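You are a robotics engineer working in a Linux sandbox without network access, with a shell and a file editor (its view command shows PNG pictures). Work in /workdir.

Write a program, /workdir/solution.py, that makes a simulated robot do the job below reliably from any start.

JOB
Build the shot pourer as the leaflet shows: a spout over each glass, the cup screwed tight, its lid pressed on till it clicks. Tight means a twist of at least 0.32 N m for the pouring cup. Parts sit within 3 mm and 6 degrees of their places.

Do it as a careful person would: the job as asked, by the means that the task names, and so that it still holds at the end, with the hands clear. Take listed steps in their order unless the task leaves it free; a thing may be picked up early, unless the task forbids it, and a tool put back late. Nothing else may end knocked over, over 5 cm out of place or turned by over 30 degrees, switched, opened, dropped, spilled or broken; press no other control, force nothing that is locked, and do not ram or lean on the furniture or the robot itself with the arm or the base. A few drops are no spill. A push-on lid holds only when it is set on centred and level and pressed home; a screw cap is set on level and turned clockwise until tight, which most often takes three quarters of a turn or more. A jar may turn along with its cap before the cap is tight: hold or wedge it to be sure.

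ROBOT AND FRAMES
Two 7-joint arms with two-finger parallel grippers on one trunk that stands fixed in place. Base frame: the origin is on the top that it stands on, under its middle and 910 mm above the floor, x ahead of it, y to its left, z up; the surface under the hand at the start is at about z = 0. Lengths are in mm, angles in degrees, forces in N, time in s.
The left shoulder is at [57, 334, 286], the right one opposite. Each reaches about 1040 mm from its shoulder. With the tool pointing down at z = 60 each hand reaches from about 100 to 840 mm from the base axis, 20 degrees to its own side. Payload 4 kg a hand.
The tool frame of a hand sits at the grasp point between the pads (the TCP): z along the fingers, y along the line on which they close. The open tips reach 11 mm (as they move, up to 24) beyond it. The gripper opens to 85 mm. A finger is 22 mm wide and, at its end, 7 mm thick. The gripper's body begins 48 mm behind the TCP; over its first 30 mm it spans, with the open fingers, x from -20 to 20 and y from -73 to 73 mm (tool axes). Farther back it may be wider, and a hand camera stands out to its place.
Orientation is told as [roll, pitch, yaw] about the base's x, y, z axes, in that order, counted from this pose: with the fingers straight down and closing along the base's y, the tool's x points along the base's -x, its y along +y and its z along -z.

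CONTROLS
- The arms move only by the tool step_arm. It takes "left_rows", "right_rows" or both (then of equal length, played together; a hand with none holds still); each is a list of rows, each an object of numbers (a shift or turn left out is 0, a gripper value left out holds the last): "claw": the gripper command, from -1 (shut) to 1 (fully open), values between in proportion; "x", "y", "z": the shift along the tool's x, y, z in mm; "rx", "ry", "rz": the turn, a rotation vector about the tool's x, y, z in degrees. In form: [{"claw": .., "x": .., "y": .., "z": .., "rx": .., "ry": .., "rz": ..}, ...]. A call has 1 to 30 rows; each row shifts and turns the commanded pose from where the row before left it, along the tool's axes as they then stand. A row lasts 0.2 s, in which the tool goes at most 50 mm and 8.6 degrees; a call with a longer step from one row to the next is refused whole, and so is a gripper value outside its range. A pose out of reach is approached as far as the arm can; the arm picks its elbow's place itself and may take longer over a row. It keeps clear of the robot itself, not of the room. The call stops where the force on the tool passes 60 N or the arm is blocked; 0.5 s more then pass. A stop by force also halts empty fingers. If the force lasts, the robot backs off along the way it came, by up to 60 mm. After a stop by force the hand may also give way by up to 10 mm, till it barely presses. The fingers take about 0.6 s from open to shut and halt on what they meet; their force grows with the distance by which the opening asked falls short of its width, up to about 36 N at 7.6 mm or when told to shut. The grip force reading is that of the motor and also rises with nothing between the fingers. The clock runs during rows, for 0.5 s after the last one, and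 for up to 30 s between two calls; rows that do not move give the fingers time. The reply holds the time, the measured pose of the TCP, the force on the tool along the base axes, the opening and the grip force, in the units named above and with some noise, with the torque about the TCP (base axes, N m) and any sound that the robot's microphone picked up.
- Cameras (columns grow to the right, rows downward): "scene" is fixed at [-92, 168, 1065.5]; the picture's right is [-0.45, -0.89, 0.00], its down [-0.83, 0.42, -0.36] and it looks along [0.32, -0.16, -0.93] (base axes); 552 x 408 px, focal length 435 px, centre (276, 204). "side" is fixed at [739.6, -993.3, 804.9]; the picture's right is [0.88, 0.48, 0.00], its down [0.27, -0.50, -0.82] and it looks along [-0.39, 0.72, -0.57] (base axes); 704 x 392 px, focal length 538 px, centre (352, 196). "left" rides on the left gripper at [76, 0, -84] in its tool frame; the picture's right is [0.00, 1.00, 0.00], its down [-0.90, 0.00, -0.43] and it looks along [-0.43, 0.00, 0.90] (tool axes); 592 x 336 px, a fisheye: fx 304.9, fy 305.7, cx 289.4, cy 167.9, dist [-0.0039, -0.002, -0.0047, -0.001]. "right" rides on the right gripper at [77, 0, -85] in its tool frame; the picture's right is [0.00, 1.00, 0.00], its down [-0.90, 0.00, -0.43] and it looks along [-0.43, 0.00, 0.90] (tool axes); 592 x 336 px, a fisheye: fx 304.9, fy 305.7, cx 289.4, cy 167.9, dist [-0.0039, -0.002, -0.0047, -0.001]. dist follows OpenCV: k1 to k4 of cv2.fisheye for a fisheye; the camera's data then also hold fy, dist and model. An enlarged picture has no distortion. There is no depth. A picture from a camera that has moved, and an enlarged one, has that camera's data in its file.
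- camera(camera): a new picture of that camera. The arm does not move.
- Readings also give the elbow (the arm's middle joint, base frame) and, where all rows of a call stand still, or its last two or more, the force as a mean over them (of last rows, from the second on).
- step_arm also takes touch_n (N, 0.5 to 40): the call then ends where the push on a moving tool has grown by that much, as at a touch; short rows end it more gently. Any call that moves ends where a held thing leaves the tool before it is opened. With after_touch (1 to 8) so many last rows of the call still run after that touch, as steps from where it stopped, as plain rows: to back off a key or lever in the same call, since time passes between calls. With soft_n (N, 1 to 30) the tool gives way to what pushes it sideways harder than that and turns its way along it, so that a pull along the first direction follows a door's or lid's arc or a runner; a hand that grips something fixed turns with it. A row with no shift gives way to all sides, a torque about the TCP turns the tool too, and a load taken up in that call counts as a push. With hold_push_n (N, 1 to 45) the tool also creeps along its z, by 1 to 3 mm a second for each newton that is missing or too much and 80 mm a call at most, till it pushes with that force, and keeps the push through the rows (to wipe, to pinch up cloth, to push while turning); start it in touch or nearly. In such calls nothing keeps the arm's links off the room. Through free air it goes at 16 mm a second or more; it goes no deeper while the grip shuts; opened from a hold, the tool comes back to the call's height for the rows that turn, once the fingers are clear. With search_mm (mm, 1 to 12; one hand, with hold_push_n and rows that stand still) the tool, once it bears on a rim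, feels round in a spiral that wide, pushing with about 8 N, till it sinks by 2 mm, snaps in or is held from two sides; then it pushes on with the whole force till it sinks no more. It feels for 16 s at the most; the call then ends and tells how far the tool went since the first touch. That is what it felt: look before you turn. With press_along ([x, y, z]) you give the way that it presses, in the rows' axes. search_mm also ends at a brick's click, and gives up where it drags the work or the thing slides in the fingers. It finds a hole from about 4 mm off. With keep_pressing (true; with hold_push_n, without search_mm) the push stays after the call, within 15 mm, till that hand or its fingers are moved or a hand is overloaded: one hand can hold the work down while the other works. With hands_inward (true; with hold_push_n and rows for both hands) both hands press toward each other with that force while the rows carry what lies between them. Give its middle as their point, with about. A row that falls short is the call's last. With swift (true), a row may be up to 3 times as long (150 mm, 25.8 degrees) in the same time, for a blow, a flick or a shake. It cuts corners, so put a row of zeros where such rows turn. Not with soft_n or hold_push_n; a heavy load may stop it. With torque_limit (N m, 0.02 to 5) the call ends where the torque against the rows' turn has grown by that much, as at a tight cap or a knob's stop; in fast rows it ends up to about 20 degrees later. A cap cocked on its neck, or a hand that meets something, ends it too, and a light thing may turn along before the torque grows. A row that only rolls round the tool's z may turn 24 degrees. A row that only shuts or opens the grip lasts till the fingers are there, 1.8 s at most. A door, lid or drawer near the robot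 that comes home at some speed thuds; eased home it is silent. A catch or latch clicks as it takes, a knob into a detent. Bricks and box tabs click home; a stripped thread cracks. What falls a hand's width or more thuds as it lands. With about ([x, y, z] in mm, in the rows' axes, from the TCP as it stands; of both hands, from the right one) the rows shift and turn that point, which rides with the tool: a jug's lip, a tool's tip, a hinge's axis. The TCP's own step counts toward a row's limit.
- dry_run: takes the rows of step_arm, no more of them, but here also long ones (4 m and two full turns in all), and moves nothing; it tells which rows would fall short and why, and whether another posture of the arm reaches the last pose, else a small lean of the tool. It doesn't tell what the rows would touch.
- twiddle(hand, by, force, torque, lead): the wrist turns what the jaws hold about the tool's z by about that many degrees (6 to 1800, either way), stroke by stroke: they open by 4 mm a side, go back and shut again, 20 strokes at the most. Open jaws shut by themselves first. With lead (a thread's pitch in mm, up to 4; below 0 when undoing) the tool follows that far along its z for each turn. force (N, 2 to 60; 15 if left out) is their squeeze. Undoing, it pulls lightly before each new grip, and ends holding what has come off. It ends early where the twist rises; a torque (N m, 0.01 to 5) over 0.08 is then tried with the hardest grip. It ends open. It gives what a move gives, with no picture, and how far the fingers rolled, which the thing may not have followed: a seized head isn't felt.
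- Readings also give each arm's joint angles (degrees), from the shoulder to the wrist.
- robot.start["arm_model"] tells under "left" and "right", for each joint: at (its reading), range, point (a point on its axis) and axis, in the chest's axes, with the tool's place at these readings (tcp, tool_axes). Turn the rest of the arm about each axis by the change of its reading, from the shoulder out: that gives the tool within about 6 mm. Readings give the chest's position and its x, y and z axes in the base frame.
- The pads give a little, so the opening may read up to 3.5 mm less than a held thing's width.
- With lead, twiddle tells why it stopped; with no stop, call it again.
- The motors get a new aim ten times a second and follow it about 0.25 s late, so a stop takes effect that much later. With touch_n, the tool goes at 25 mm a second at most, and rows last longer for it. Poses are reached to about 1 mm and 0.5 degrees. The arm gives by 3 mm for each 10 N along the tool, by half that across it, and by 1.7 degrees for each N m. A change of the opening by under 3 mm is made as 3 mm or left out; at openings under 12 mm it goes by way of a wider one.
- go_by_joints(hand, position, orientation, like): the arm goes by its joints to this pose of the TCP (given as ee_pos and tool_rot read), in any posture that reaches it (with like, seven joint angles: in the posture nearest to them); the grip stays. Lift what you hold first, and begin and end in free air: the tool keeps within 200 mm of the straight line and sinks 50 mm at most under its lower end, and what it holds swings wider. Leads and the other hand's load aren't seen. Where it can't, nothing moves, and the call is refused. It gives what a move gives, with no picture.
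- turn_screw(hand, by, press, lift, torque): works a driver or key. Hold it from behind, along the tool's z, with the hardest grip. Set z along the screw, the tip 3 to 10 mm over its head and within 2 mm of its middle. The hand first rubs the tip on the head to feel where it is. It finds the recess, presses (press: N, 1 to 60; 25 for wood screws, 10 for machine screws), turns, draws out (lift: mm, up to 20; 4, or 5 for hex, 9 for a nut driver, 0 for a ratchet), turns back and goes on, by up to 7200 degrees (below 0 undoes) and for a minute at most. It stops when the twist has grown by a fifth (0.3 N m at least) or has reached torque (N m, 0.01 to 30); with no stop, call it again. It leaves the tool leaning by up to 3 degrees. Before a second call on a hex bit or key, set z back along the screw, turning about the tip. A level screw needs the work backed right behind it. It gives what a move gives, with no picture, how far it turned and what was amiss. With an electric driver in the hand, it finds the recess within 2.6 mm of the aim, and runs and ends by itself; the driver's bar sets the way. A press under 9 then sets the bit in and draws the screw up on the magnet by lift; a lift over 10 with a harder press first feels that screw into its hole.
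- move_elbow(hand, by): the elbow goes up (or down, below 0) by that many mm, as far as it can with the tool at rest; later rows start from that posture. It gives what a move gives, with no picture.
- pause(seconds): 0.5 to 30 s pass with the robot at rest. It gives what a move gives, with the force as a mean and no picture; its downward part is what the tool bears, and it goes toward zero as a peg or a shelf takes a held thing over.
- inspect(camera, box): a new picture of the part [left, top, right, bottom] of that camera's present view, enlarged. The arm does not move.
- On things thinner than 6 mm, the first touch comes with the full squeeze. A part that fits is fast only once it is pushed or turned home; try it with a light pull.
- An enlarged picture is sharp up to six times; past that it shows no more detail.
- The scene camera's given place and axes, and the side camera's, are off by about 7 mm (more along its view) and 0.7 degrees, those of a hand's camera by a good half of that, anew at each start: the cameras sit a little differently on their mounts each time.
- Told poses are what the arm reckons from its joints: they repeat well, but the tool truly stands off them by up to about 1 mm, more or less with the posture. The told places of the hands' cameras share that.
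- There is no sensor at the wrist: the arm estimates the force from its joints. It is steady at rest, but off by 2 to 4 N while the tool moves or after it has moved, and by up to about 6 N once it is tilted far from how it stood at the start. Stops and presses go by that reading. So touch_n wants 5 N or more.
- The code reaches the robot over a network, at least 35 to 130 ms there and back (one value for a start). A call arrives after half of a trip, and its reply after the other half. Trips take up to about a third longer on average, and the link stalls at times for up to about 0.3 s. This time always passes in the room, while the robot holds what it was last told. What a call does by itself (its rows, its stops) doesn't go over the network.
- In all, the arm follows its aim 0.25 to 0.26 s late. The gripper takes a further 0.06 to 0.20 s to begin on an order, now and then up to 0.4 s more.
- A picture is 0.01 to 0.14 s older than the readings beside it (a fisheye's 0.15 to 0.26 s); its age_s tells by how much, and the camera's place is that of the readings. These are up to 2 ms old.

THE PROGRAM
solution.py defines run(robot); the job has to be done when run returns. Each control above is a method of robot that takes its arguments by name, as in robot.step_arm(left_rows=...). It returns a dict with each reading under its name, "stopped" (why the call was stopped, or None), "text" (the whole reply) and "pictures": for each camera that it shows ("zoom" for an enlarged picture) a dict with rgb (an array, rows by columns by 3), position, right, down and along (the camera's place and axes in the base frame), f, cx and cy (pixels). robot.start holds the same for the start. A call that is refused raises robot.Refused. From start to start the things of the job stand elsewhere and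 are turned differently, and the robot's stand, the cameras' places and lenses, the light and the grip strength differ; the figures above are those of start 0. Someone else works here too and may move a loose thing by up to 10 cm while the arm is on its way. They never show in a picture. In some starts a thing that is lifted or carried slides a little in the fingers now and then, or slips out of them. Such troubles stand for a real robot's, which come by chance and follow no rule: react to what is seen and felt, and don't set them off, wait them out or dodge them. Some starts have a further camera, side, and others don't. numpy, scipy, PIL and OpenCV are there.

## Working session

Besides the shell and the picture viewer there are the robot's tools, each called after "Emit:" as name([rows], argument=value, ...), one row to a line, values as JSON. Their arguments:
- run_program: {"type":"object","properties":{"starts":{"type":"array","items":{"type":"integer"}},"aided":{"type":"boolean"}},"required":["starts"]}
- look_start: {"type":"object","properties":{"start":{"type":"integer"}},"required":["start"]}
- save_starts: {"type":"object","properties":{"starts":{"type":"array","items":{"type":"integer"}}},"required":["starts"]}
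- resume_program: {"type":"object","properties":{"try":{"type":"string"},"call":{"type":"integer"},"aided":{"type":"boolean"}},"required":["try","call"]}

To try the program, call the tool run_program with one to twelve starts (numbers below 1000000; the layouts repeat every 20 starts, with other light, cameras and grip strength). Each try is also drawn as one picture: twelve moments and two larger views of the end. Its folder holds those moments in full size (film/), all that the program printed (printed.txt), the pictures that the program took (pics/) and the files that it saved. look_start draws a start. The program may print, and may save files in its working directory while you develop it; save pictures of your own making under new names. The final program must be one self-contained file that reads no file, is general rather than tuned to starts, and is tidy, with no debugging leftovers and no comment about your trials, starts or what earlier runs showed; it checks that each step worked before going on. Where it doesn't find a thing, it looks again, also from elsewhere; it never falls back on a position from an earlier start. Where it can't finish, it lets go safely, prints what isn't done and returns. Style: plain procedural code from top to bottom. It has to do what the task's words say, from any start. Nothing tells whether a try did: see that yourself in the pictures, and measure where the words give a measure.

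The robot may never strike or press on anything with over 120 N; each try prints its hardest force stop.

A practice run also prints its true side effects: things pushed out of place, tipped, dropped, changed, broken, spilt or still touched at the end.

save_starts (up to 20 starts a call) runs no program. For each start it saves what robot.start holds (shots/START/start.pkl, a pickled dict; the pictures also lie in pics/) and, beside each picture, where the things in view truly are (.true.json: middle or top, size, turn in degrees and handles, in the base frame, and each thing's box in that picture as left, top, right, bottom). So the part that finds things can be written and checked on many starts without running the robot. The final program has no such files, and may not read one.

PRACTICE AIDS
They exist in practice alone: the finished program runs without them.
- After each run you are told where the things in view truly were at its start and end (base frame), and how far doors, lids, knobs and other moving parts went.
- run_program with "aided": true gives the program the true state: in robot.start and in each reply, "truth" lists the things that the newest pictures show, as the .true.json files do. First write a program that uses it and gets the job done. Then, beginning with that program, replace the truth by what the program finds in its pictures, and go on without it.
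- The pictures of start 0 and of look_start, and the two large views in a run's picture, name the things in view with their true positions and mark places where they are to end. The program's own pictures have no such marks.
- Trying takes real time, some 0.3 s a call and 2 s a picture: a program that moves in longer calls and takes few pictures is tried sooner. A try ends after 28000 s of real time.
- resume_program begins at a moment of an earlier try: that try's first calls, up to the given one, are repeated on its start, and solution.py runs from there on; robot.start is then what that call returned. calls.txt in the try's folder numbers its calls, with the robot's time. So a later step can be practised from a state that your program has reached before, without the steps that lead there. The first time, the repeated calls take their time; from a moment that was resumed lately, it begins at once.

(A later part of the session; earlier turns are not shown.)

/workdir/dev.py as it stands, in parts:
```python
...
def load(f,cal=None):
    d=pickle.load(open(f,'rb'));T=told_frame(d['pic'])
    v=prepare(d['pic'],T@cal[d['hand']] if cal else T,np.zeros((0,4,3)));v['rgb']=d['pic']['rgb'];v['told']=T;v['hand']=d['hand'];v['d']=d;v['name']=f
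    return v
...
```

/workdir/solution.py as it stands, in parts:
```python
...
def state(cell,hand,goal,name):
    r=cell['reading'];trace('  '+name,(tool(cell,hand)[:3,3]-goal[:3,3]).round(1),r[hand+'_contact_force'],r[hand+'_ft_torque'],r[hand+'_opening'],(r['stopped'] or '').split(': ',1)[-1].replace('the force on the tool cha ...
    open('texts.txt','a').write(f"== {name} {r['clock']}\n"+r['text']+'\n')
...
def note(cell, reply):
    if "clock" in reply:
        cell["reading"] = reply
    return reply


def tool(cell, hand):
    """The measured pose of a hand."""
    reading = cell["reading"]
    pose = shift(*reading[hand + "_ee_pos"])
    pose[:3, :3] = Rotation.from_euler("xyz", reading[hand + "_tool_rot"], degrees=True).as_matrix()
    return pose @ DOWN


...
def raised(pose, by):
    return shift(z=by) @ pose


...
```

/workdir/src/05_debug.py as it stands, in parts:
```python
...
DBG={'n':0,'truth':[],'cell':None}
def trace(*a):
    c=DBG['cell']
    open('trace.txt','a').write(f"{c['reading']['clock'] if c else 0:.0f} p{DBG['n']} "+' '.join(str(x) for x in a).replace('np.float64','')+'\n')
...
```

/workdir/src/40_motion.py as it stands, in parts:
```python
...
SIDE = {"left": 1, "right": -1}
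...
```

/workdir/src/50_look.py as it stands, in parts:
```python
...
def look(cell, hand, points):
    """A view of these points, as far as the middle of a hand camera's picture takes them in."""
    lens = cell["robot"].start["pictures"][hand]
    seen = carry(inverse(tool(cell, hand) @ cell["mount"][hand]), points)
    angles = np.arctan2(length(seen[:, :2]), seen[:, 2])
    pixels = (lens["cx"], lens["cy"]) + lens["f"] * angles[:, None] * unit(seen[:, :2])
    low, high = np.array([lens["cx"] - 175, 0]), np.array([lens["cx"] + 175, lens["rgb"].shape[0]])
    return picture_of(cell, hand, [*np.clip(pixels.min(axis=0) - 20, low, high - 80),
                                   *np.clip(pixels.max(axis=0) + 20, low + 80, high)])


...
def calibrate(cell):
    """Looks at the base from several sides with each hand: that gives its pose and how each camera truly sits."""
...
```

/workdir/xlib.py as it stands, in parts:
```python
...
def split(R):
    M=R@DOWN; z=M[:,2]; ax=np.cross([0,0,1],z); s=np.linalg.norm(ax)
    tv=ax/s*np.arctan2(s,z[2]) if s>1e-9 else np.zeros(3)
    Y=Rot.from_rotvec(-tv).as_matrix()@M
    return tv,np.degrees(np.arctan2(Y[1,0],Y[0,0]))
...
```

```bash
cd /workdir && cat src/60_plan.py src/70_work.py src/90_run.py
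```

```text
# ---------------------------------------------------------------- choosing grips and places

ROUND = range(0, 360, 15)
PLAY = 6


def grips(contact, width, yaws, pitches, depths, seats=False):
    """Poses of the tool on a part: leaning by a pitch, with the fingertips so deep beyond a contact point."""
    return [{"frame": contact @ turn(z=yaw) @ turn(y=pitch) @ DOWN @ shift(z=depth - tip(width)), "width": width,
             "open": min(85, width + 2 * PLAY + 7 * (width > 60)), "seats": seats, "cost": 3 * (max(depths) - depth)}
            for yaw in yaws for pitch in pitches for depth in depths]


def either_way(*angles):
    return [sign * angle for angle in angles for sign in (1, -1)]


GRIPS = {
    "column": grips(shift(z=62), 26, range(30, 360, 60), [0], [13], seats=True)
    + grips(shift(z=62), 26, range(30, 360, 60), either_way(15, 30), [13])
    + grips(shift(z=55), 30, range(0, 360, 60), either_way(45, 60, 75, 90), [9, 4]),
    "hub": grips(shift(z=33), 26, ROUND, [0], [9], seats=True) + grips(shift(z=33), 26, ROUND, either_way(15), [7]),
    "glass": grips(shift(z=52.5), 44, ROUND, [0], [12], seats=True)
    + grips(shift(z=52.5), 44, ROUND, either_way(12, 24, 42, 56, 70, 84, 98), [10]),
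    "spout": grips(shift(z=12), 18, (0, 180), [0], [7, 4, 1], seats=True)
    + grips(shift(z=12), 18, (0, 180), either_way(12, 24, 36), [5, 2])
    + grips(shift(24.3, 0, 9), 66, (90, 270), either_way(65, 78, 90, 102, 155), [6, 4, 2.5])
    + [grip for side in (90, -90) for grip in grips(shift(z=9.6) @ turn(x=side), 19, (0, 180), [0, *either_way(12, 24, 36)], [5, 2, -1])],
    "cup": grips(shift(z=84), 56, ROUND, [0], [12], seats=True) + grips(shift(z=80), 56, ROUND, either_way(20, 53), [12]),
    "lid": grips(shift(z=28), 22, ROUND, [0], [6], seats=True) + grips(shift(z=28), 22, ROUND, either_way(20, 65), [6]),
}

# For each kind: what carries it, its seats on that, and how far it slides in.
SEATS = {
    "column": ("base", [shift(z=20.0)], 20.0),
    "hub": ("base", [shift(z=79.3)], 15.7),
    "glass": ("base", RINGS, 5.1),
    "spout": ("hub", PEGS, 12.8),
    "cup": ("hub", [shift(z=41.8)], 9.2),
    "lid": ("cup", [shift(z=88.0)], 8.0),
}


def built(cell, kind):
    return [part for part in cell["built"] if part["kind"] == kind]


def effort(cell, hand, pose, grip, maps, backs=(0, 25, 50)):
    """What it costs to have the hand at a pose with this grip, and to draw it back from there."""
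    cost = strain(cell, hand, pose)
    for back in backs:
        if cost < np.inf:
            cost += crowding(maps, pose @ shift(z=-back), hand_points(grip["width"], grip["open"])) / (1 + back / 25)
    return cost


def seat_options(cell, hand, kind, grip, maps):
    """The free seats for a part in this grip as (cost, pose on its carrier), the cheapest first."""
    carrier, seats, _ = SEATS[kind]
    carrier, options = built(cell, carrier)[0]["pose"], []
    for seat in seats:
        if all(gap(carrier @ seat, part["pose"])[0] > 10 for part in built(cell, kind)):
            for spin in range(0, 360, SYMMETRY[kind] or 15):
                pose = carrier @ seat @ turn(z=spin) @ grip["frame"]
                inward = 1 - pose[:2, 0] @ unit((carrier @ seat)[:2, 3] - carrier[:2, 3]) if kind == "glass" else 0
                options.append((effort(cell, hand, pose, grip, maps, [0]) + 40 * inward, seat @ turn(z=spin)))
    return sorted((option for option in options if option[0] < np.inf), key=lambda option: option[0])


def free_spots(cell, hand, maps):
    """A few points on the board with much room round them, where this hand works well."""
    bare = abs(maps[0] - cell["desk"][2, 3] - 1) < 0.5
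    room = cv2.distanceTransform(bare.astype(np.uint8), cv2.DIST_L2, 5) * GRID
    merit = np.minimum(room, 100) - 0.2 * length(GROUND - (370, SIDE[hand] * 280)) - 1000 * (room < 45)
    spots = []
    while len(spots) < 3 and merit.max() > -500:
        spots.append(np.r_[GROUND[np.unravel_index(merit.argmax(), CELLS)], cell["desk"][2, 3]])
        merit[length(GROUND - spots[-1][:2]) < 50] = -1000
    return spots


def rest_options(cell, hand, kind, grip, maps, spots):
    """Ways to put a part in this grip down on the board as (cost, pose), the cheapest first.

    Upright is best. A spout rights itself from a small tilt. Lying is good only if the next grip can stand it up."""
    attitudes = [np.eye(4)] + [turn(x=angle) for angle in either_way(20) if kind == "spout"]
    options = []
    for attitude in attitudes + [tipped for tipped in TIPPED[kind] if 45 < lean(tipped) < 120]:
        if not SYMMETRY[kind] or kind == "column" and lean(attitude) > 45:
            spins = [turn(z=spin) for spin in range(0, 360, SYMMETRY[kind] or 15)]
            attitude = min((attitude @ spin for spin in spins), key=lambda turned: round(lean(turned @ grip["frame"] @ DOWN)))
        if lean(attitude @ grip["frame"] @ DOWN) > 70 or abs((attitude @ grip["frame"])[2, 1]) > 0.3:
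            continue
        lying, rest = lean(attitude) > 45, stood(kind, attitude)
        rightings = [other for other in GRIPS[kind] if 30 < lean(other["frame"] @ DOWN) < 70
                     and lean(attitude @ other["frame"] @ DOWN) < 55 and abs((attitude @ other["frame"])[2, 1]) < 0.1]
        for pose in (shift(*spot) @ turn(z=yaw) @ rest for spot in spots for yaw in range(0, 360, 30)):
            cost = effort(cell, hand, pose @ grip["frame"], grip, maps) + 0.5 * lean(attitude)
            if lying and cost < np.inf:
                cost += 200 + min((effort(cell, hand, pose @ other["frame"], other, maps) for other in rightings), default=np.inf)
            options.append((cost, pose))
    return sorted((option for option in options if option[0] < np.inf), key=lambda option: option[0])


def plans_for(cell, part, aside):
    """Ways to take a part as (cost, part, hand, grip): so as to seat it at once or, if asked for, to set it aside."""
    maps, plans = height_maps(cell, without=part), []
    for hand in SIDE:
        picks = []
        for grip in GRIPS[part["kind"]]:
            pose = part["pose"] @ grip["frame"]
            if pose[2, 2] < -0.4 and abs(pose[2, 1]) < 0.45:
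                distance, angle = gap(cell["aim"][hand], pose)
                failures = sum(hand == other and np.less(gap(pose, tried), (15, 20)).all() for other, tried in cell["failed"])
                cost = effort(cell, hand, pose, grip, maps) + grip["cost"] + 0.03 * distance + 0.08 * angle + 160 * failures
                picks.append((cost, grip))
        picks = sorted((pick for pick in picks if pick[0] < np.inf), key=lambda pick: pick[0])
        for cost, grip in [pick for pick in picks if pick[1]["seats"]][:6]:
            plans += [(cost + more, part, hand, grip) for more, _ in seat_options(cell, hand, part["kind"], grip, maps)[:1]]
        if aside:
            spots = free_spots(cell, hand, maps)
            for cost, grip in picks[:24]:
                plans += [(300 + cost + more, part, hand, grip)
                          for more, _ in rest_options(cell, hand, part["kind"], grip, maps, spots)[:1]]
    return plans


def best_plan(cell, parts):
    """The cheapest plan for one of these parts, as (part, hand, grip)."""
    for aside in (False, True):
        plans = [plan for part in parts for plan in plans_for(cell, part, aside)]
        if plans:
            cost, part, hand, grip = min(plans, key=lambda plan: plan[0] - 50 * plan[1]["score"])
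            if aside or cost < 300:
                pose = part["pose"] @ grip["frame"]
                trace('plan',part['kind'],hand,int(cost),'seat' if grip['seats'] and cost<300 else 'aside',pose[:3,3].round(),'lean',int(lean(pose@DOWN)),'w',grip['width'])
                return part, hand, grip
    raise RuntimeError("no hand can get hold of it" if parts else "none is to be seen")


# ---------------------------------------------------------------- picking and placing

def pick(cell, kind):
    """Looks closely at a loose part of this kind, from two places, and lifts it."""
    part, hand, grip = best_plan(cell, [part for part in cell["loose"] if part["kind"] == kind])
    views = []
    for _ in range(7):
        pose = part["pose"] @ grip["frame"]
        cell["trying"] = (hand, pose)
        if len(views) > 1 and views[-1]["hand"] == hand and np.less(gap(cell["aim"][hand], pose @ shift(z=-50)), (20, 12)).all():
            break
        place = middle(part)
        if views:
            travel(cell, hand, pose @ shift(z=-50), pose @ shift(z=-65))
            views.append(look(cell, hand, np.vstack([points_of(part), around(place, 35)])))
            others = [other for other in cell["built"] + cell["loose"] if other is not part]
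            alone, both = best_of([part], views[-1:], others, 1), best_of([part], views[-2:], others, 2)
            trace(' close',alone.get('dbg'),both.get('dbg'),error(cell,alone),error(cell,both))
            if min(alone["score"], both["score"]) > max(MATCH, 0.75 * max(alone["score"], both["score"])):
                part.update(both)
            else:
                views = []
        else:
            travel(cell, hand, *(pose @ shift(x=x, z=-back) for x, back in ((-70, 140), (0, 140), (0, 90))))
            views = [look(cell, hand, around(place, 150))]
            look_over(cell, views[0])
            near = [other for other in cell["loose"] if other["kind"] == kind and length(middle(other) - place) < 130]
            if not near:
                raise RuntimeError("it is no longer where it was")
            part = min(near, key=lambda other: length(middle(other) - place))
            trace(' high',part.get('dbg'),error(cell,part))
        part, hand, grip = best_plan(cell, [part])
    else:
        raise RuntimeError("it looks different each time")
    way = line(cell["aim"][hand], pose @ shift(z=-35)) + line(pose @ shift(z=-35), pose, 10)
    if not in_reach(cell, hand, way):
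        raise RuntimeError("it is out of reach")
    set_fingers(cell, hand, grip["open"])
    go(cell, hand, way, rest=0, touch_n=10)
    width = set_fingers(cell, hand, 0)
    trace(' grip',width,gap(tool(cell,hand),pose))
    if abs(width + 1 - grip["width"]) > 5:
        set_fingers(cell, hand, grip["open"])
        raise RuntimeError("the fingers did not close on it")
    cell["loose"] = [other for other in cell["loose"] if other is not part]
    cell["held"] = {"kind": kind, "hand": hand, "grip": grip, "pose": inverse(grip["frame"])}
    cell["trying"] = None
    go(cell, hand, line(cell["aim"][hand], raised(cell["aim"][hand], 50), 15))
    look_at_held(cell)


def look_at_held(cell):
    """Measures how the held part lies in the fingers; it may have slid or swung in them."""
    held = cell["held"]
    hand, pivot = held["hand"], shift(z=tip(held["grip"]["width"]) - 10)
    view = look(cell, hand, carry(tool(cell, hand), points_of(held)))
    pivot, last = view["tool"] @ pivot, view["tool"] @ held["pose"]
    fits = []
    for swings, slides in (((0, -8, 8), (0, 4, 9)), ([0], (-12, -6, 13, 17, 21, 25)), (either_way(18, 30, 45, 60, 75), (0, 8, 15))):
        for swing in swings:
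            for slide in slides:
                start = raised(pivot @ turn(y=swing) @ inverse(pivot) @ last, -slide)
                pose, score = fit(SHAPES[held["kind"]], start, [view], (2, 0.7, 2, 1.5, 4, 4), 3.0, pivot=pivot)
                fits.append((score + 0.03 * (swing == slide == 0), pose))
        score, pose = max(fits, key=lambda result: result[0])
        if score > 0.68:
            break
    change = inverse(pivot) @ pose @ inverse(last) @ pivot
    trace(' held',round(score,2),change[:3,3].round(1),turn_of(change).round(1),error(cell,dict(held,pose=pose)))
    if score < 0.35:
        raise RuntimeError("what the hand holds can't be made out")
    held["pose"] = inverse(view["tool"]) @ pose


def in_hand(cell):
    """The held part, with its pose in the room."""
    return dict(cell["held"], pose=tool(cell, cell["held"]["hand"]) @ cell["held"]["pose"])


def held_grip(cell):
    """The grip as it is now."""
    return dict(cell["held"]["grip"], frame=inverse(cell["held"]["pose"]))


def line_up(cell, hand, goal):
    """Comes down on a pose till the hand stands on it closely; always from above, as friction then acts alike."""
    for _ in range(5):
        miss = goal @ inverse(tool(cell, hand))
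        aim = miss @ cell["aim"][hand]
        go(cell, hand, line(cell["aim"][hand], raised(aim, 6), 20) + [raised(aim, 3), aim], rest=0)
        foot = carry(tool(cell, hand), cell["held"]["pose"][:3, 3]) - carry(goal, cell["held"]["pose"][:3, 3])
        if length(foot[:2]) < 0.35 and abs(foot[2]) < 1.3:
            break
    trace('  line',_,foot.round(2),turn_of(tool(cell,hand)@inverse(goal)).round(2))


def let_go(cell):
    held = cell["held"]
    set_fingers(cell, held["hand"], held["grip"]["open"])
    cell["held"] = None
    aim = cell["aim"][held["hand"]]
    go(cell, held["hand"], line(aim, aim @ shift(z=-50), 20))


def set_aside(cell):
    """Puts the held part down on a free spot of the board, upright if that can be done."""
    held, maps = cell["held"], height_maps(cell)
    hand, grip = held["hand"], held_grip(cell)
    options = [pose for _, pose in rest_options(cell, hand, held["kind"], grip, maps, free_spots(cell, hand, maps))[:10]]
    rest = options[travel(cell, hand, *(raised(pose @ grip["frame"], 35) for pose in options))]
    look_at_held(cell)
    goal = rest @ inverse(held["pose"])
    go(cell, hand, line(cell["aim"][hand], raised(goal, 12), 15), rest=0)
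    follow(cell, hand, line(cell["aim"][hand], raised(goal, -5), 3), touch_n=6)
    trace(' aside',rest[:3,3].round(),int(lean(rest)),'tool',int(lean(goal@DOWN)),(tool(cell,hand)[2,3]-goal[2,3]).round(1),cell['reading']['stopped'])
    if lean(rest) < 45:
        rest = shift(*rest[:2, 3], cell["desk"][2, 3]) @ turn(z=heading(rest[:3, 0]))
    let_go(cell)
    cell["loose"].append({"kind": held["kind"], "pose": rest, "score": 1})


def carrier_pose(cell, hand, part):
    """Looks at what carries a part, which may stand in the way; gives the carrier's pose."""
    carrier = built(cell, SEATS[part["kind"]][0])[0]
    view = look(cell, hand, points_of(carrier))
    screens = faces_of([other for other in cell["built"] if other is not carrier] + [part])
    tilt = 0.1 if carrier["kind"] == "base" else 1.0
    pose, score = fit(SHAPES[carrier["kind"]], carrier["pose"], [view], (2, 2, 1, tilt, tilt, 1.5), 3.0, screens)
    trace(' carrier',round(score,2),(pose[:3,3]-carrier['pose'][:3,3]).round(1),turn_of(pose@inverse(carrier['pose'])).round(1))
    if score < 0.4:
        raise RuntimeError(f"the {carrier['kind']} isn't where it was")
    return pose


def misfit(pose, home):
    """How far a part is from its seat: sideways and upward in mm, and in degrees of tilt."""
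    off = inverse(home) @ pose
    return length(off[:2, 3]), off[2, 3], lean(off)


def lower(cell, goal, force):
    """Lowers the held part to a little under its goal, or till it meets this force; gives how far it stays over."""
    hand = cell["held"]["hand"]
    aim = cell["aim"][hand]
    follow(cell, hand, line(aim, at_height(aim, goal[2, 3] - 0.3 * force), 3), touch_n=force)
    state(cell,hand,goal,f'lower{force}')
    return tool(cell, hand)[2, 3] - goal[2, 3]


def insert(cell, place):
    """Brings the held part into a seat on its carrier; if it sticks, lifts it, looks again and feels for the seat."""
    held = cell["held"]
    kind, hand = held["kind"], held["hand"]
    depth = SEATS[kind][2]
    for attempt in range(5):
        look_at_held(cell)
        home = carrier_pose(cell, hand, in_hand(cell)) @ place
        goal = home @ inverse(held["pose"])
        go(cell, hand, line(cell["aim"][hand], raised(goal, depth + 15), 20), rest=0)
        line_up(cell, hand, raised(goal, depth + 3.5))
        short = lower(cell, goal, 6)
        if kind in ("column", "hub", "glass") and 2 < short < depth - 2:
            lower(cell, goal, 16)
        elif short > {"cup": 6, "lid": 6.5}.get(kind, 3) and attempt % 2 == (kind == "glass"):
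            follow(cell, hand, [cell["aim"][hand]], hold_push_n=8, search_mm=2.5)
            state(cell,hand,goal,'search')
            follow(cell, hand, [raised(cell["aim"][hand], 3.5)], rest=2)
        look_at_held(cell)
        aside, above, tilt = misfit(in_hand(cell)["pose"], home)
        trace(' in',attempt,np.round((aside,above,tilt),1),hand,((in_hand(cell)['pose']-home)[:3,3]@goal[:3,:3]).round(2),int(held['pose'][0,0]>0))
        if aside < 2.5 and tilt < 6 and above < {"cup": 6, "lid": 6.5}.get(kind, 3):
            return goal
        go(cell, hand, line(cell["aim"][hand], raised(goal, depth + 22), 10))
    raise RuntimeError("it won't go into its seat")


def seat(cell):
    """Sets the held part on a free seat, makes it fast, and checks how it sits once it is let go."""
    held = cell["held"]
    kind, hand = held["kind"], held["hand"]
    carrier, _, depth = SEATS[kind]
    options = [pose for _, pose in seat_options(cell, hand, kind, held_grip(cell), height_maps(cell))[:8]]
    back = {"hub": 55, "cup": 60, "lid": 30, "column": 10}.get(kind, 0)
    hovers = [raised(built(cell, carrier)[0]["pose"] @ pose @ inverse(held["pose"]), depth + 22) @ shift(-back) for pose in options]
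    place = options[travel(cell, hand, *hovers)]
    goal = insert(cell, place)
    if kind == "cup":
        screw(cell, hand, goal)
    if kind == "lid":
        for force in (15, 25, 35, 45):
            follow(cell, hand, [cell["aim"][hand]], rest=7, hold_push_n=force)
            state(cell,hand,goal,f'press{force}')
        follow(cell, hand, [raised(cell["aim"][hand], 15)], rest=2)
        state(cell,hand,goal,'back')
    part = {"kind": kind, "pose": in_hand(cell)["pose"], "score": 1}
    let_go(cell)
    home = carrier_pose(cell, hand, part) @ place
    view = look(cell, hand, carry(home, SHAPES[kind]["skin"][:, :3]))
    starts = [home] + [raised(home @ side, 3) @ turn(y=10) @ inverse(side) for side in SIX]
    fits = [fit(SHAPES[kind], start, [view], (2, 2, 2, 3, 3, 3), 3.0, faces_of(cell["built"])) for start in starts]
    pose, score = max(fits, key=lambda result: result[1] + 0.03 * (result is fits[0]))
    aside, above, tilt = misfit(pose, home)
    trace(' SEATED',kind,round(score,2),np.round((aside,above,tilt),1),error(cell,dict(part,pose=pose)))
    if score < 0.4 or aside > 2.5 or above > 3 or tilt > 6:
        cell["loose"].append(dict(part, pose=pose))
    else:
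        cell["built"].append(dict(part, pose=built(cell, carrier)[0]["pose"] @ place @ inverse(home) @ pose))


def screw(cell, hand, goal):
    for _ in range(3):
        reply = note(cell, cell["robot"].twiddle(hand=hand, by=360, force=30, torque=0.45, lead=2.0))
        cell["aim"][hand] = tool(cell, hand)
        state(cell,hand,goal,'twiddle')
        if reply["stopped"]:
            break


# ---------------------------------------------------------------- the job

def recover(cell):
    """After a mishap: lifts the hands clear, puts down what is still held, and looks over the table again."""
    cell["failed"] += [cell["trying"]] if cell["trying"] else []
    cell["trying"] = None
    for hand in SIDE:
        held = cell["held"]
        if held and held["hand"] == hand and cell["reading"][hand + "_opening"] < 8:
            cell["held"] = None
        aim = cell["aim"][hand] = tool(cell, hand)
        if aim[2, 3] < 250:
            follow(cell, hand, line(aim, raised(aim, 50), 15), rest=2)
    if cell["held"]:
        set_aside(cell)
    survey(cell)


def run(robot):
    cell = {"robot": robot, "reading": robot.start, "built": [], "loose": [], "held": None, "surveys": 0,
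            "trying": None, "failed": [],
            "desk": shift(440, 0, BOARD[2]), "error": {hand: np.eye(4) for hand in SIDE}}
    cell["shoulder"] = {hand: np.add(robot.start["arm_model"][hand]["point"][1], robot.start["chest position"]) for hand in SIDE}
    cell["aim"] = {hand: tool(cell, hand) for hand in SIDE}
    cell["mount"] = {hand: inverse(tool(cell, hand)) @ told_frame(robot.start["pictures"][hand]) for hand in SIDE}
    calibrate(cell)
    survey(cell)
    mishaps, shaken = 0, False
    for kind, count in COUNTS.items():
        while len(built(cell, kind)) < count and mishaps < 8:
            try:
                if shaken:
                    recover(cell)
                shaken = False
                pick(cell, kind)
                if cell["held"]["grip"]["seats"] and seat_options(cell, cell["held"]["hand"], kind, held_grip(cell), height_maps(cell)):
                    seat(cell)
                else:
                    set_aside(cell)
            except (RuntimeError, robot.Refused) as trouble:
                trace('MISHAP',kind,trouble)
                mishaps, shaken = mishaps + 1, True
    for hand in SIDE:
        park(cell, hand)
```

```bash
cd /workdir && cat dev.py pm.py; nproc; free -g
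```

```text
import pickle,glob,sys,json,time
for f in sorted(glob.glob('/workdir/src/[0-9]*.py')): exec(compile(open(f).read(),f,'exec'))
from pm import tile
np.set_printoptions(precision=2,suppress=True,linewidth=160)
def load(f,cal=None):
    d=pickle.load(open(f,'rb'));T=told_frame(d['pic'])
    v=prepare(d['pic'],T@cal[d['hand']] if cal else T,np.zeros((0,4,3)));v['rgb']=d['pic']['rgb'];v['told']=T;v['hand']=d['hand'];v['d']=d;v['name']=f
    return v
def draw(v,items,up=1,col=(0,255,255)):
    im=cv2.resize(np.ascontiguousarray(v['rgb']),None,fx=up,fy=up,interpolation=cv2.INTER_CUBIC)
    for sh,T in items:
        e=visible_edges(v,sh,T)
        for p in project(v,carry(T,e[:,:3])):
            cv2.circle(im,tuple(np.round(((p+.5)*up-.5)*16).astype(int)),14,col,-1,cv2.LINE_AA,4)
    return im
def geofit(build,g,views,posef,q,camf=None,reach=(3,2,1.5,1,.7,.5,.5,.4,.4,.4),prior=30):
    """fit dims g (dict) and extra params q; build(g)->shape; posef(q,i)->pose; camf(q,i)->frame"""
    names=list(g);x=np.array([g[n] for n in names]+list(q),float);k=len(names);x0=x.copy()
    for w in reach:
        mk=lambda x:build(dict(zip(names,x[:k])))
        sh=mk(x);from scipy.spatial import cKDTree;tree=cKDTree(sh['edges'][:,:6])
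        shs=[mk(x+0.001*np.eye(len(x))[j]) if j<k else sh for j in range(len(x))]
        J=[];O=[];W=[]
        for i,v in enumerate(views):
            if camf:v['frame']=camf(x[k:],i)
            T=posef(x[k:],i);e=visible_edges(v,sh,T);idx=tree.query(e[:,:6])[1]
            sc=v['f']/length(T[:3,3]-v['frame'][:3,3])
            px,n,o,s=find_edges(v,e,T,max(1.2,w*sc));Jv=[]
            for j in range(len(x)):
                xx=x+0.001*np.eye(len(x))[j];vv=dict(v)
                if camf:vv['frame']=camf(xx[k:],i)
                E=shs[j]['edges'] if len(shs[j]['edges'])==len(sh['edges']) else sh['edges']
                Jv.append(np.sum((project(vv,carry(posef(xx[k:],i),E[idx,:3]))-px)*n,1)/0.001/sc)
            J.append(np.array(Jv).T);O.append(o/sc);W.append(s)
        J=np.vstack(J);O=np.concatenate(O);W=np.concatenate(W);st=np.zeros(len(x))
        for it in range(4):
            ww=W/(1+((O-J@st)/(0.7*w))**2)**2
            pr=np.r_[np.full(k,5.),np.broadcast_to(prior,len(x)-k)];A=J.T*ww@J+np.diag(1/pr**2)
            st=np.linalg.solve(A,J.T@(ww*O)-(x-np.r_[x0[:k],np.where(pr[k:]<1,0,x0[k:])])/pr**2)
        x+=st
    print({n:round(a,2) for n,a in zip(names,x.tolist())},x[k:k+15] if names else '','rms',np.sqrt(np.sum(ww*(O-J@st)**2)/ww.sum()).round(3))
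    if camf:
        for i,v in enumerate(views):v['frame']=camf(x[k:],i)
    return dict(zip(names,x[:k])),x[k:]

def multi(build,g,V,T0,free=(30,30,30,.001,.001,30),reach=(3,2,1.5,1.5,1,1,.7,.5,.5,.4,.4),pre=True):
    n=len(V)
    posef=lambda q,i:shift(*q[6+3*i:9+3*i])@T0@nudge(q[:6])
    pr=np.r_[free,np.full(3*n,.6)]
    q=np.zeros(6+3*n)
    if pre:_,q=geofit(lambda _:build(g),{},V,posef,q,reach=(4,3,3,2,2),prior=pr)
    g,q=geofit(build,g,V,posef,q,reach=reach,prior=pr)
    print('pose',(T0@nudge(q[:6]))[:3,3],turn_of(T0@nudge(q[:6])))
    return g,[draw(v,[(build(g),posef(q,i))]) for i,v in enumerate(V)]

KIND={'marble base':'base','walnut column':'column','brass hub':'hub','shot glass':'glass','copper spout':'spout','pouring cup':'cup'}
def survey_views(s,run='007'):
    d=pickle.load(open(f'/workdir/runs/{run}_start{s}/survey.pkl','rb'));V=[]
    for w in d['views']:
        v=prepare(w['pic'],told_frame(w['pic']),carry(w['tool'],finger_faces(85)));v['rgb']=w['pic']['rgb'];v['hand']=w['hand'];v['told']=v['frame'];V.append(v)
    return V,d['truth']
def mid(kind,T):
    p=SHAPES[kind]['skin'][:,:3];return carry(T,(p.min(0)+p.max(0))/2)

def pv(run,n):
    d=pickle.load(open(glob.glob(f'/workdir/runs/{run}/p{n}.pkl')[0],'rb'));c=d['cell'];h=d['hand'];T=told_frame(d['pic'])
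    v=prepare(d['pic'],T@c['error'][h],carry(d['tool'],finger_faces(c['reading'][h+'_opening'])))
    return dict(v,rgb=d['pic']['rgb'],hand=h,told=T,tool=d['tool'],cell=c,truth=d['truth'])
import sys,pickle,numpy as np,cv2
def tile(ims,out,cols,size=None):
    if size: ims=[cv2.resize(i,(int(i.shape[1]*size/i.shape[0]),size),interpolation=cv2.INTER_AREA) for i in ims]
    h=max(i.shape[0] for i in ims);w=max(i.shape[1] for i in ims)
    M=np.zeros((h*((len(ims)+cols-1)//cols),w*cols,3),np.uint8)
    for k,i in enumerate(ims):M[k//cols*h:k//cols*h+i.shape[0],k%cols*w:k%cols*w+i.shape[1]]=i
    cv2.imwrite(out,M[...,::-1])
if __name__=='__main__':
    ims=[]
    for f in sys.argv[4:]:
        i=np.ascontiguousarray(pickle.load(open(f,'rb'))['pic']['rgb']).copy();cv2.putText(i,f.split('/')[-1][:-4],(3,18),0,0.6,(255,255,0),1);ims.append(i)
    tile(ims,sys.argv[1],int(sys.argv[2]),int(sys.argv[3]))
2
               total        used        free      shared  buff/cache   available
Mem:               3           0           3           0           0           3
Swap:              0           0           0
```

```bash
cd /workdir && ls runs/011_start5 | grep -v '^p[0-9]' ; ls runs/011_start5/film; tail -60 runs/011_start5/trace.txt; tail -50 runs/011_start5/calls.txt | cut -c1-220
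```

```text
calls.txt
film
film.png
pics
printed.txt
solution.py
texts.txt
trace.txt
00_0s.png
01_39s.png
02_72s.png
03_109s.png
04_134s.png
05_191s.png
06_239s.png
07_331s.png
08_409s.png
09_564s.png
10_669s.png
11_749s.png
533 p132  close (0.93, 0.94) (0.78, 0.98) e[-0.5  1.2 -0.2] t8/11 e[-0.8  0.9 -0.8] t8/11
533 p132 plan spout left 376 aside [ 177. -326.   39.] lean 15 w 18
538 p132  grip 18.0 ((0.726307986260344), (0.3434089392452212))
540 p133  held 0.97 [ 0.1  0.1 -0.5] [-0.2  1.7 -0.7] e[-0.3  1.2 -0.5] t10/11
546 p134  held 0.95 [-0.1 -0.   0. ] [-0.   0.8  0.2] e[-0.6  1.3 -1.1] t1/1
549 p134  aside [382. 259.   9.] 0 tool 26 -0.3 stopped in row 6 (left hand): the force on the tool changed by as much as was asked; the commanded pose now lies on the row's line, as far along as the tool got
552 p134 plan spout left 89 seat [382. 259.  38.] lean 0 w 18
554 p135  high (0.67, 0.98) e[-0.5 -0.1 -0.6] t0/0
554 p135 plan spout left 90 seat [382. 259.  38.] lean 0 w 18
556 p136  close (0.92, 0.98) (0.77, 0.99) e[ 0.   0.3 -1. ] t0/0 e[ 0.1  0.3 -1. ] t0/0
556 p136 plan spout left 86 seat [382. 259.  37.] lean 0 w 18
562 p136  grip 18.0 ((0.7150573452678485), (0.20002687046923115))
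564 p137  held 0.97 [-0.8  0.   0.1] [ 0.1  1.5 -0.1] e[-0.   0.5 -2.2] t2/0
568 p138  held 0.98 [ 0.3 -0.   0.2] [ 0.1 -2.8  0.2] e[ 0.3  0.2 -0.9] t3/1
568 p139  carrier 0.8 [-1.1 -0.6 -0.5] [ 0.  -0.3 -0.3]
575 p139   line 4 [ 0.18 -0.88  0.04] [ 0.1  -0.02 -0.04]
577 p139   lower6 [ 0.4 -0.2 -0.6] [0.4, 1.7, 3.5] [-0.01, -0.07, -0.06] 18.0  
577 p140  held 0.87 [ 0.3  0.1 -0.4] [-0.   0.6 -0.1] e[-1.1  0.9 -0.8] t0/1
577 p140  in 0 [ 0.5 -0.2  0.5] left [ 0.23 -0.39  0.18] 0
580 p141  carrier 0.86 [-1.  -1.  -0.5] [-0.1 -0.   0.1]
580 p142  SEATED spout 0.8 [0.5 0.3 2. ] e[ 0.1  0.  -1.6] t2/4
580 p142 plan cup right 14 seat [ 535. -313.  101.] lean 0 w 56
587 p143  high (0.95, 0.9) e[-0.5 -0.7  0.6] t0/0
587 p143 plan cup right 7 seat [ 534. -314.  101.] lean 0 w 56
590 p144  close (0.77, 0.73) (0.83, 0.9) e[-0.4 -0.4  0.5] t0/0 e[-0.5 -0.6  0.3] t0/0
590 p144 plan cup right 3 seat [ 534. -314.  101.] lean 0 w 56
596 p144  grip 55.6 ((0.5452431366867128), (0.10292877681949093))
598 p145  held 0.73 [ 0.9 -0.1 -0.3] [0.2 0.3 0. ] e[-0.5 -0.8  0.6] t0/0
603 p146  held 0.66 [-0.1  0.   0.1] [-0.  -0.  -0.1] e[-0.4 -0.3  0.1] t0/0
603 p147  carrier 0.86 [-0.6 -0.4  0.2] [-0.  -0.2 -0. ]
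608 p147   line 1 [-0.   -0.04 -0.27] [ 0.06 -0.21 -0.13]
610 p147   lower6 [0.3 0.6 4.6] [0.8, -0.7, -3.3] [0.06, 0.08, 0.01] 55.6 TOUCH 
610 p148  held 0.62 [-0. -0.  0.] [-0.1 -0.2 -0. ] e[0.1 0.1 0.4] t0/0
610 p148  in 0 [0.9 4.6 0.3] right [ 0.58  0.71 -4.59] 1
635 p148   twiddle [0.2 0.8 3.3] [0.8, -1.4, 0.6] [0.26, 0.05, 0.0] 70.4  {'fingers rolled': 360.0, 'strokes': 3}
669 p148   twiddle [0.4 0.8 1.7] [-2.5, 0.5, 0.7] [-0.09, -0.46, -0.09] 70.4  {'fingers rolled': 360.0, 'strokes': 3}
703 p148   twiddle [1.6 1.5 0.2] [-0.5, -0.8, -2.0] [0.04, -0.21, -0.14] 70.4  {'fingers rolled': 360.0, 'strokes': 3}
706 p149  carrier 0.83 [ 0.7 -0.  -0.1] [0.  0.1 0. ]
706 p150  SEATED cup 0.67 [ 0.4 -1.1  0.5] e[ 1.2  1.3 -0. ] t0/0
706 p150 plan lid right 48 seat [ 427. -393.   55.] lean 2 w 22
710 p151  high (0.81, 0.81) [ 429. -392.   28.] t0
710 p151 plan lid right 37 seat [ 429. -392.   57.] lean 0 w 22
712 p152  close (0.9, 0.77) (0.76, 0.79) [ 428. -392.   27.] t0 [ 428. -392.   27.] t0
712 p152 plan lid right 33 seat [ 428. -392.   55.] lean 0 w 22
718 p152  grip 21.6 ((0.6208153679402586), (0.4257715068641751))
720 p153  held 0.77 [ 1.9 -0.2  0.1] [ 0.1 -0.1  0. ] [ 429. -393.   76.] t0
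725 p154  held 0.79 [ 1.4 -0.  -0.1] [-0.1 -2.  -0.1] [310.  15. 263.] t2
725 p155  carrier 0.62 [0.1 0.4 0.2] [ 0.3 -0.  -0. ]
728 p155   line 0 [-0.18 -0.07 -0.19] [0.26 0.02 0.05]
730 p155   lower6 [0.  0.2 2.3] [2.3, -2.9, 1.6] [0.35, 0.22, -0.05] 21.6 TOUCH 
730 p156  held 0.8 [ 0.2 -0.   0.1] [ 0.1 -2.4  0. ] [337.  22. 236.] t2
730 p156  in 0 [1.  2.1 2.2] right [-0.83 -0.36 -2.17] 0
732 p156   press15 [1.3 0.7 0.9] [1.5, -1.3, 15.0] [-0.11, -0.11, -0.11] 21.6  {'heard': 'snap'}
734 p156   press25 [ 2.6  1.9 -0.9] [0.7, -2.5, 23.5] [-0.01, -0.15, -0.05] 21.6  
736 p156   press35 [ 3.2  1.9 -7. ] [1.4, -4.4, 33.3] [-0.23, 0.18, -0.02] 21.6  
739 p156   press45 [ 3.7  2.3 -7.2] [-0.5, -6.3, 45.1] [-0.49, 0.28, -0.03] 21.6  
740 p156   back [ 2.4  0.9 -7.1] [2.7, -3.3, 16.3] [0.2, 0.38, -0.07] 21.6  
743 p156   again [ -1.3  -0.6 -10.2]
744 p157  carrier 0.45 [0.3 0.5 0. ] [-0.   0.4 -0. ]
744 p158  SEATED lid 0.86 [0.9 1.1 2.6] [340.  22. 234.] t3
498 598.1 s step_arm
499 598.2 s inspect
500 598.9 s dry_run
501 602.7 s step_arm
502 602.7 s inspect
503 604.3 s inspect
504 605.7 s step_arm
505 606.9 s step_arm
506 608.0 s step_arm
507 609.7 s step_arm
508 609.7 s inspect
509 635.1 s twiddle
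510 669.1 s twiddle
511 702.8 s twiddle
512 704.0 s step_arm
513 705.6 s step_arm
514 705.6 s inspect
515 705.7 s inspect
516 706.5 s dry_run
517 710.0 s step_arm
518 710.1 s inspect
519 710.5 s dry_run
520 712.4 s step_arm
521 712.5 s inspect
522 713.2 s dry_run
523 714.3 s step_arm
524 716.9 s step_arm
525 718.1 s step_arm
526 719.8 s step_arm
527 719.9 s inspect
528 720.4 s dry_run
529 725.3 s step_arm
530 725.4 s inspect
531 725.7 s inspect
532 726.7 s step_arm
533 727.8 s step_arm
534 729.7 s step_arm
535 729.8 s inspect
536 732.2 s step_arm
537 734.3 s step_arm
538 736.5 s step_arm
539 738.6 s step_arm
540 739.7 s step_arm
541 741.1 s step_arm
542 742.6 s step_arm
543 744.0 s step_arm
544 744.0 s inspect
545 744.2 s inspect
546 744.5 s dry_run
547 748.7 s step_arm
```

```bash
cd /workdir && grep -A22 '== twiddle' runs/011_start5/texts.txt | cut -c1-400 | head -90; ls v | head -80
```

```text
== twiddle 635.1
clock: 635.1
left_ee_pos: [339.8, 480.1, 399.0]
left_tool_rot: [0.2, 0.0, 89.9]
left_contact_force: [-0.4, 0.7, -0.8]
left_mean force: [-0.41, 0.64, -0.73]
left_ft_torque: [0.04, -0.11, -0.1]
left_opening: 30.4
left_gripper_force: 0.1
left_joint angles: [-55.7, 1.4, -28.0, 88.4, 0.8, 90.5, 117.8]
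left_elbow: [59.0, 339.8, 707.0]
right_ee_pos: [339.0, 20.0, 223.8]
right_tool_rot: [-0.2, 0.1, 89.6]
right_contact_force: [0.8, -1.4, 0.6]
right_mean force: [0.71, -1.19, 0.33]
right_ft_torque: [0.26, 0.05, 0.0]
right_opening: 70.4
right_gripper_force: 0.1
right_joint angles: [76.8, 25.6, 37.2, 94.2, -16.4, 65.7, -126.0]
right_elbow: [109.2, -150.9, 663.8]
chest position: [0.1, -0.0, 285.9]
chest axes: [[1.0, 0.0, 0.0], [0.0, 1.0, 0.0], [0.0, 0.0, 1.0]]
fingers rolled: 360.0
--
== twiddle 669.1
clock: 669.1
left_ee_pos: [339.8, 480.1, 399.0]
left_tool_rot: [0.2, 0.0, 89.9]
left_contact_force: [-0.5, 0.3, -0.8]
left_mean force: [-0.51, 0.42, -0.7]
left_ft_torque: [0.09, -0.13, -0.09]
left_opening: 30.4
left_gripper_force: 0.0
left_joint angles: [-55.7, 1.4, -28.0, 88.4, 0.8, 90.5, 117.8]
left_elbow: [59.0, 339.8, 707.0]
right_ee_pos: [339.2, 20.0, 222.2]
right_tool_rot: [0.2, -0.1, 89.9]
right_contact_force: [-2.5, 0.5, 0.7]
right_mean force: [-2.48, 0.37, 0.36]
right_ft_torque: [-0.09, -0.46, -0.09]
right_opening: 70.4
right_gripper_force: 0.1
right_joint angles: [75.9, 25.7, 36.3, 94.2, -16.5, 65.7, -125.5]
right_elbow: [112.0, -151.1, 663.1]
chest position: [0.1, -0.0, 285.9]
chest axes: [[1.0, 0.0, 0.0], [0.0, 1.0, 0.0], [0.0, 0.0, 1.0]]
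fingers rolled: 360.0
--
== twiddle 702.8
clock: 702.8
left_ee_pos: [339.8, 480.1, 399.0]
left_tool_rot: [0.2, 0.0, 89.9]
left_contact_force: [-0.5, 0.6, -0.8]
left_mean force: [-0.66, 0.55, -0.8]
left_ft_torque: [0.05, -0.14, -0.09]
left_opening: 30.4
left_gripper_force: 0.0
left_joint angles: [-55.7, 1.4, -28.0, 88.4, 0.8, 90.5, 117.8]
left_elbow: [59.0, 339.8, 707.0]
right_ee_pos: [340.4, 20.7, 220.7]
right_tool_rot: [1.1, -0.5, 90.0]
right_contact_force: [-0.5, -0.8, -2.0]
right_mean force: [-0.29, -0.44, -2.17]
right_ft_torque: [0.04, -0.21, -0.14]
right_opening: 70.4
right_gripper_force: 0.2
right_joint angles: [74.5, 26.0, 35.5, 93.8, -17.4, 66.0, -124.5]
right_elbow: [117.2, -150.9, 661.9]
chest position: [0.1, -0.0, 285.9]
chest axes: [[1.0, 0.0, 0.0], [0.0, 1.0, 0.0], [0.0, 0.0, 1.0]]
fingers rolled: 360.0
a.png
b.png
```

View /workdir/runs/011_start5/film.png

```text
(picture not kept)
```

```bash
cd /workdir && cat runs/011_start5/printed.txt; sed -n '/== twiddle 702.8/,/== lower6/p' runs/011_start5/texts.txt | tail -12 | cut -c1-500; ls; ls start0 start0/pics
```

```text
right_contact_force: [-0.5, -0.8, -2.0]
right_mean force: [-0.29, -0.44, -2.17]
right_ft_torque: [0.04, -0.21, -0.14]
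right_opening: 70.4
right_gripper_force: 0.2
right_joint angles: [74.5, 26.0, 35.5, 93.8, -17.4, 66.0, -124.5]
right_elbow: [117.2, -150.9, 661.9]
chest position: [0.1, -0.0, 285.9]
chest axes: [[1.0, 0.0, 0.0], [0.0, 1.0, 0.0], [0.0, 0.0, 1.0]]
fingers rolled: 360.0
strokes: 3
== lower6 729.7
__pycache__
build.sh
c1.py
c2.py
c3.py
c4.py
c5.py
c6.py
c7.py
c8.py
c9.py
cal0.pkl
cal_s.pkl
dev.py
g1.py
g2.py
g3.py
mont.py
pics
pm.py
r9.sh
runs
shots
solution.py
src
start0
sv.py
t1.py
t2.py
t3.py
t4.py
t5.py
t6.py
v
x1.py
x2.py
x3.py
xlib.py
start0:
pics

start0/pics:
000_left.json
000_left.png
000_right.json
000_right.png
000_scene.json
000_scene.png
000_side.json
000_side.png
```

```bash
cd /workdir && cat build.sh && python - <<'E'
import re
s=open('src/50_look.py').read()
s=s.replace('''    lens = cell["robot"].start["pictures"][hand]
''','''    lens = cell["lens"][hand]
''').replace('''np.array([lens["cx"] + 175, lens["rgb"].shape[0]])''','''np.array([lens["cx"] + 175, lens["rows"]])''')
open('src/50_look.py','w').write(s)
s=open('src/90_run.py').read()
s=s.replace('''    calibrate(cell)
''','''    cell["lens"] = {hand: dict(robot.start["pictures"][hand], rgb=None, rows=len(robot.start["pictures"][hand]["rgb"])) for hand in SIDE}
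    calibrate(cell)
''')
open('src/90_run.py','w').write(s)
E
cat > xhead.py <<'E'

def resume(robot,run,n):
    cell=pickle.load(open(f'/workdir/runs/{run}/p{n}.pkl','rb'))['cell']
    cell['robot']=robot
    if 'clock' in robot.start and 'left_ee_pos' in robot.start:cell['reading']=robot.start
    if 'lens' not in cell:
        import json
        cell['lens']={h:dict(json.load(open(f'/workdir/runs/{run}/pics/000_{h}.json')),rows=336) for h in SIDE}
    DBG['cell']=cell
    return cell
def truths(cell,hand,names=('pouring cup','brass hub','marble base','walnut column')):
    r=cell['robot'].camera(camera='scene')
    trace('   T',[(t['name'][-3:],t['centre'],t.get('turn'),t.get('tilt'),t['size'][2]) for t in r.get('truth',[]) if t['name'] in names])
E
ls runs/011_start5/pics | head -5; cat runs/011_start5/pics/000_left.json; python -c "
import pickle
d=pickle.load(open('/workdir/runs/011_start5/p150.pkl','rb'))
for t in d['truth']:
    if 'glass' not in t['name']:print(t)
"
```

```text
cat src/[0-9]*.py > solution.py; python -m py_compile solution.py
000_left.json
000_left.png
000_right.json
000_right.png
000_scene.json
{"position": [377.8, 298.5, 391.8], "right": [-0.0025, 1.0, -0.0025], "down": [0.903, 0.0034, 0.4296], "along": [0.4296, -0.0011, -0.903], "f": 304.9, "cx": 289.4, "cy": 167.9, "fy": 305.7, "dist": [-0.0039, -0.002, -0.0047, -0.001], "model": "fisheye", "age_s": 0.246}{'name': 'marble base', 'centre': [339.0, 20.0, 29.0], 'size': [250.0, 250.0, 40.0], 'yaw': -90.0, 'tilt': 0, 'foot_top_z': [9.0, 49.0]}
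{'name': 'walnut column', 'centre': [339.0, 20.0, 66.0], 'size': [26.0, 30.0, 75.0], 'yaw': -93.0, 'tilt': 0, 'foot_top_z': [29.0, 104.0]}
{'name': 'brass hub', 'centre': [339.0, 20.0, 113.0], 'size': [120.0, 120.0, 51.0], 'yaw': -97.0, 'tilt': 0, 'foot_top_z': [88.0, 139.0]}
{'name': 'copper spout', 'centre': [285.0, 61.0, 118.0], 'size': [66.0, 18.0, 20.0], 'yaw': 144.0, 'tilt': 0, 'foot_top_z': [108.0, 128.0]}
{'name': 'copper spout', 'centre': [277.0, -7.0, 118.0], 'size': [66.0, 18.0, 20.0], 'yaw': -156.0, 'tilt': 0, 'foot_top_z': [108.0, 128.0]}
{'name': 'copper spout', 'centre': [402.0, 47.0, 118.0], 'size': [66.0, 18.0, 20.0], 'yaw': 24.0, 'tilt': 0, 'foot_top_z': [108.0, 128.0]}
{'name': 'copper spout', 'centre': [347.0, 88.0, 118.0], 'size': [66.0, 18.0, 20.0], 'yaw': 84.0, 'tilt': 0, 'foot_top_z': [108.0, 128.0]}
{'name': 'copper spout', 'centre': [331.0, -48.0, 118.0], 'size': [66.0, 18.0, 20.0], 'yaw': -97.0, 'tilt': 0, 'foot_top_z': [108.0, 128.0]}
{'name': 'copper spout', 'centre': [394.0, -21.0, 118.0], 'size': [66.0, 18.0, 20.0], 'yaw': -37.0, 'tilt': 0, 'foot_top_z': [108.0, 128.0]}
{'name': 'pouring cup', 'centre': [339.0, 20.0, 176.0], 'size': [108.0, 108.0, 96.0], 'yaw': -92.0, 'tilt': 0, 'foot_top_z': [128.0, 224.0]}
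```

```bash
cd /workdir && cat > x4.py <<'E'

def run(robot):
    cell=resume(robot,'011_start5',148)
    hand='right';goal=raised(tool(cell,hand),-4.6)
    truths(cell,hand)
    for k in range(14):
        reply = note(cell, robot.twiddle(hand=hand, by=120 if k<3 else 240, force=30, torque=0.45, lead=2.0))
        cell["aim"][hand] = tool(cell, hand)
        state(cell,hand,goal,'twiddle')
        truths(cell,hand)
        if reply["stopped"] or len(reply['text'].split('\n'))>26:
            trace(reply['text'].split('chest axes')[1])
        if reply["stopped"]:break
E
cat src/[0-9]*.py xhead.py x4.py > solution.py
```

```text
(no output)
```

Emit:
resume_program(try="011_start5", call=508, aided=true)

```text
start 5: the program ran to its end; ended at 743 s after 15 calls; force stops 0; side effects: none; picture: runs/012_start5/film.png
truly, at the start (base frame, mm): marble base middle [339.0, 20.0, 29.0], turned -90.0 degrees; walnut column middle [440.0, 457.0, 47.0], turned -70.0 degrees; brass hub middle [304.0, 395.0, 35.0], turned -90.0 degrees; shot glass middle [179.0, 284.0, 37.0], turned -67.0 degrees; copper spout middle [177.0, -207.0, 19.0], turned 76.0 degrees; shot glass middle [96.0, 22.0, 28.0], turned -174.0 degrees; copper spout middle [260.0, -166.0, 19.0], turned -176.0 degrees; shot glass middle [370.0, 216.0, 37.0], turned -78.0 degrees; copper spout middle [155.0, -344.0, 16.0], turned -142.0 degrees; shot glass middle [452.0, 210.0, 37.0], turned 159.0 degrees; copper spout middle [177.0, -26.0, 19.0], turned 65.0 degrees; shot glass middle [499.0, 327.0, 37.0], turned -53.0 degrees; copper spout middle [312.0, -247.0, 19.0], turned 162.0 degrees; shot glass middle [397.0, 294.0, 37.0], turned 77.0 degrees; copper spout middle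 [456.0, -163.0, 19.0], turned 35.0 degrees; pouring cup middle [535.0, -313.0, 57.0], turned -95.0 degrees
truly, at the end (base frame, mm): marble base middle [339.0, 20.0, 29.0], turned -90.0 degrees; walnut column middle [339.0, 20.0, 66.0], turned -93.0 degrees; brass hub middle [339.0, 20.0, 113.0], turned -97.0 degrees; shot glass middle [254.0, 69.0, 57.0], turned 53.0 degrees; copper spout middle [285.0, 60.0, 118.0], turned 143.0 degrees; shot glass middle [338.0, 118.0, 57.0], turned -114.0 degrees; copper spout middle [277.0, -7.0, 118.0], turned -156.0 degrees; shot glass middle [424.0, -29.0, 57.0], turned -138.0 degrees; copper spout middle [402.0, 47.0, 118.0], turned 23.0 degrees; shot glass middle [424.0, 70.0, 57.0], turned -67.0 degrees; copper spout middle [348.0, 87.0, 118.0], turned 83.0 degrees; shot glass middle [254.0, -29.0, 57.0], turned -174.0 degrees; copper spout middle [331.0, -47.0, 118.0], turned -97.0 degrees; shot glass middle [339.0, -78.0, 57.0], turned 120.0 degrees; copper spout middle [394.0, -20.0, 118.0], turned -36.0 degrees; pouring cup middle [339.0, 20.0, 176.0], turned -101.0 degrees
```

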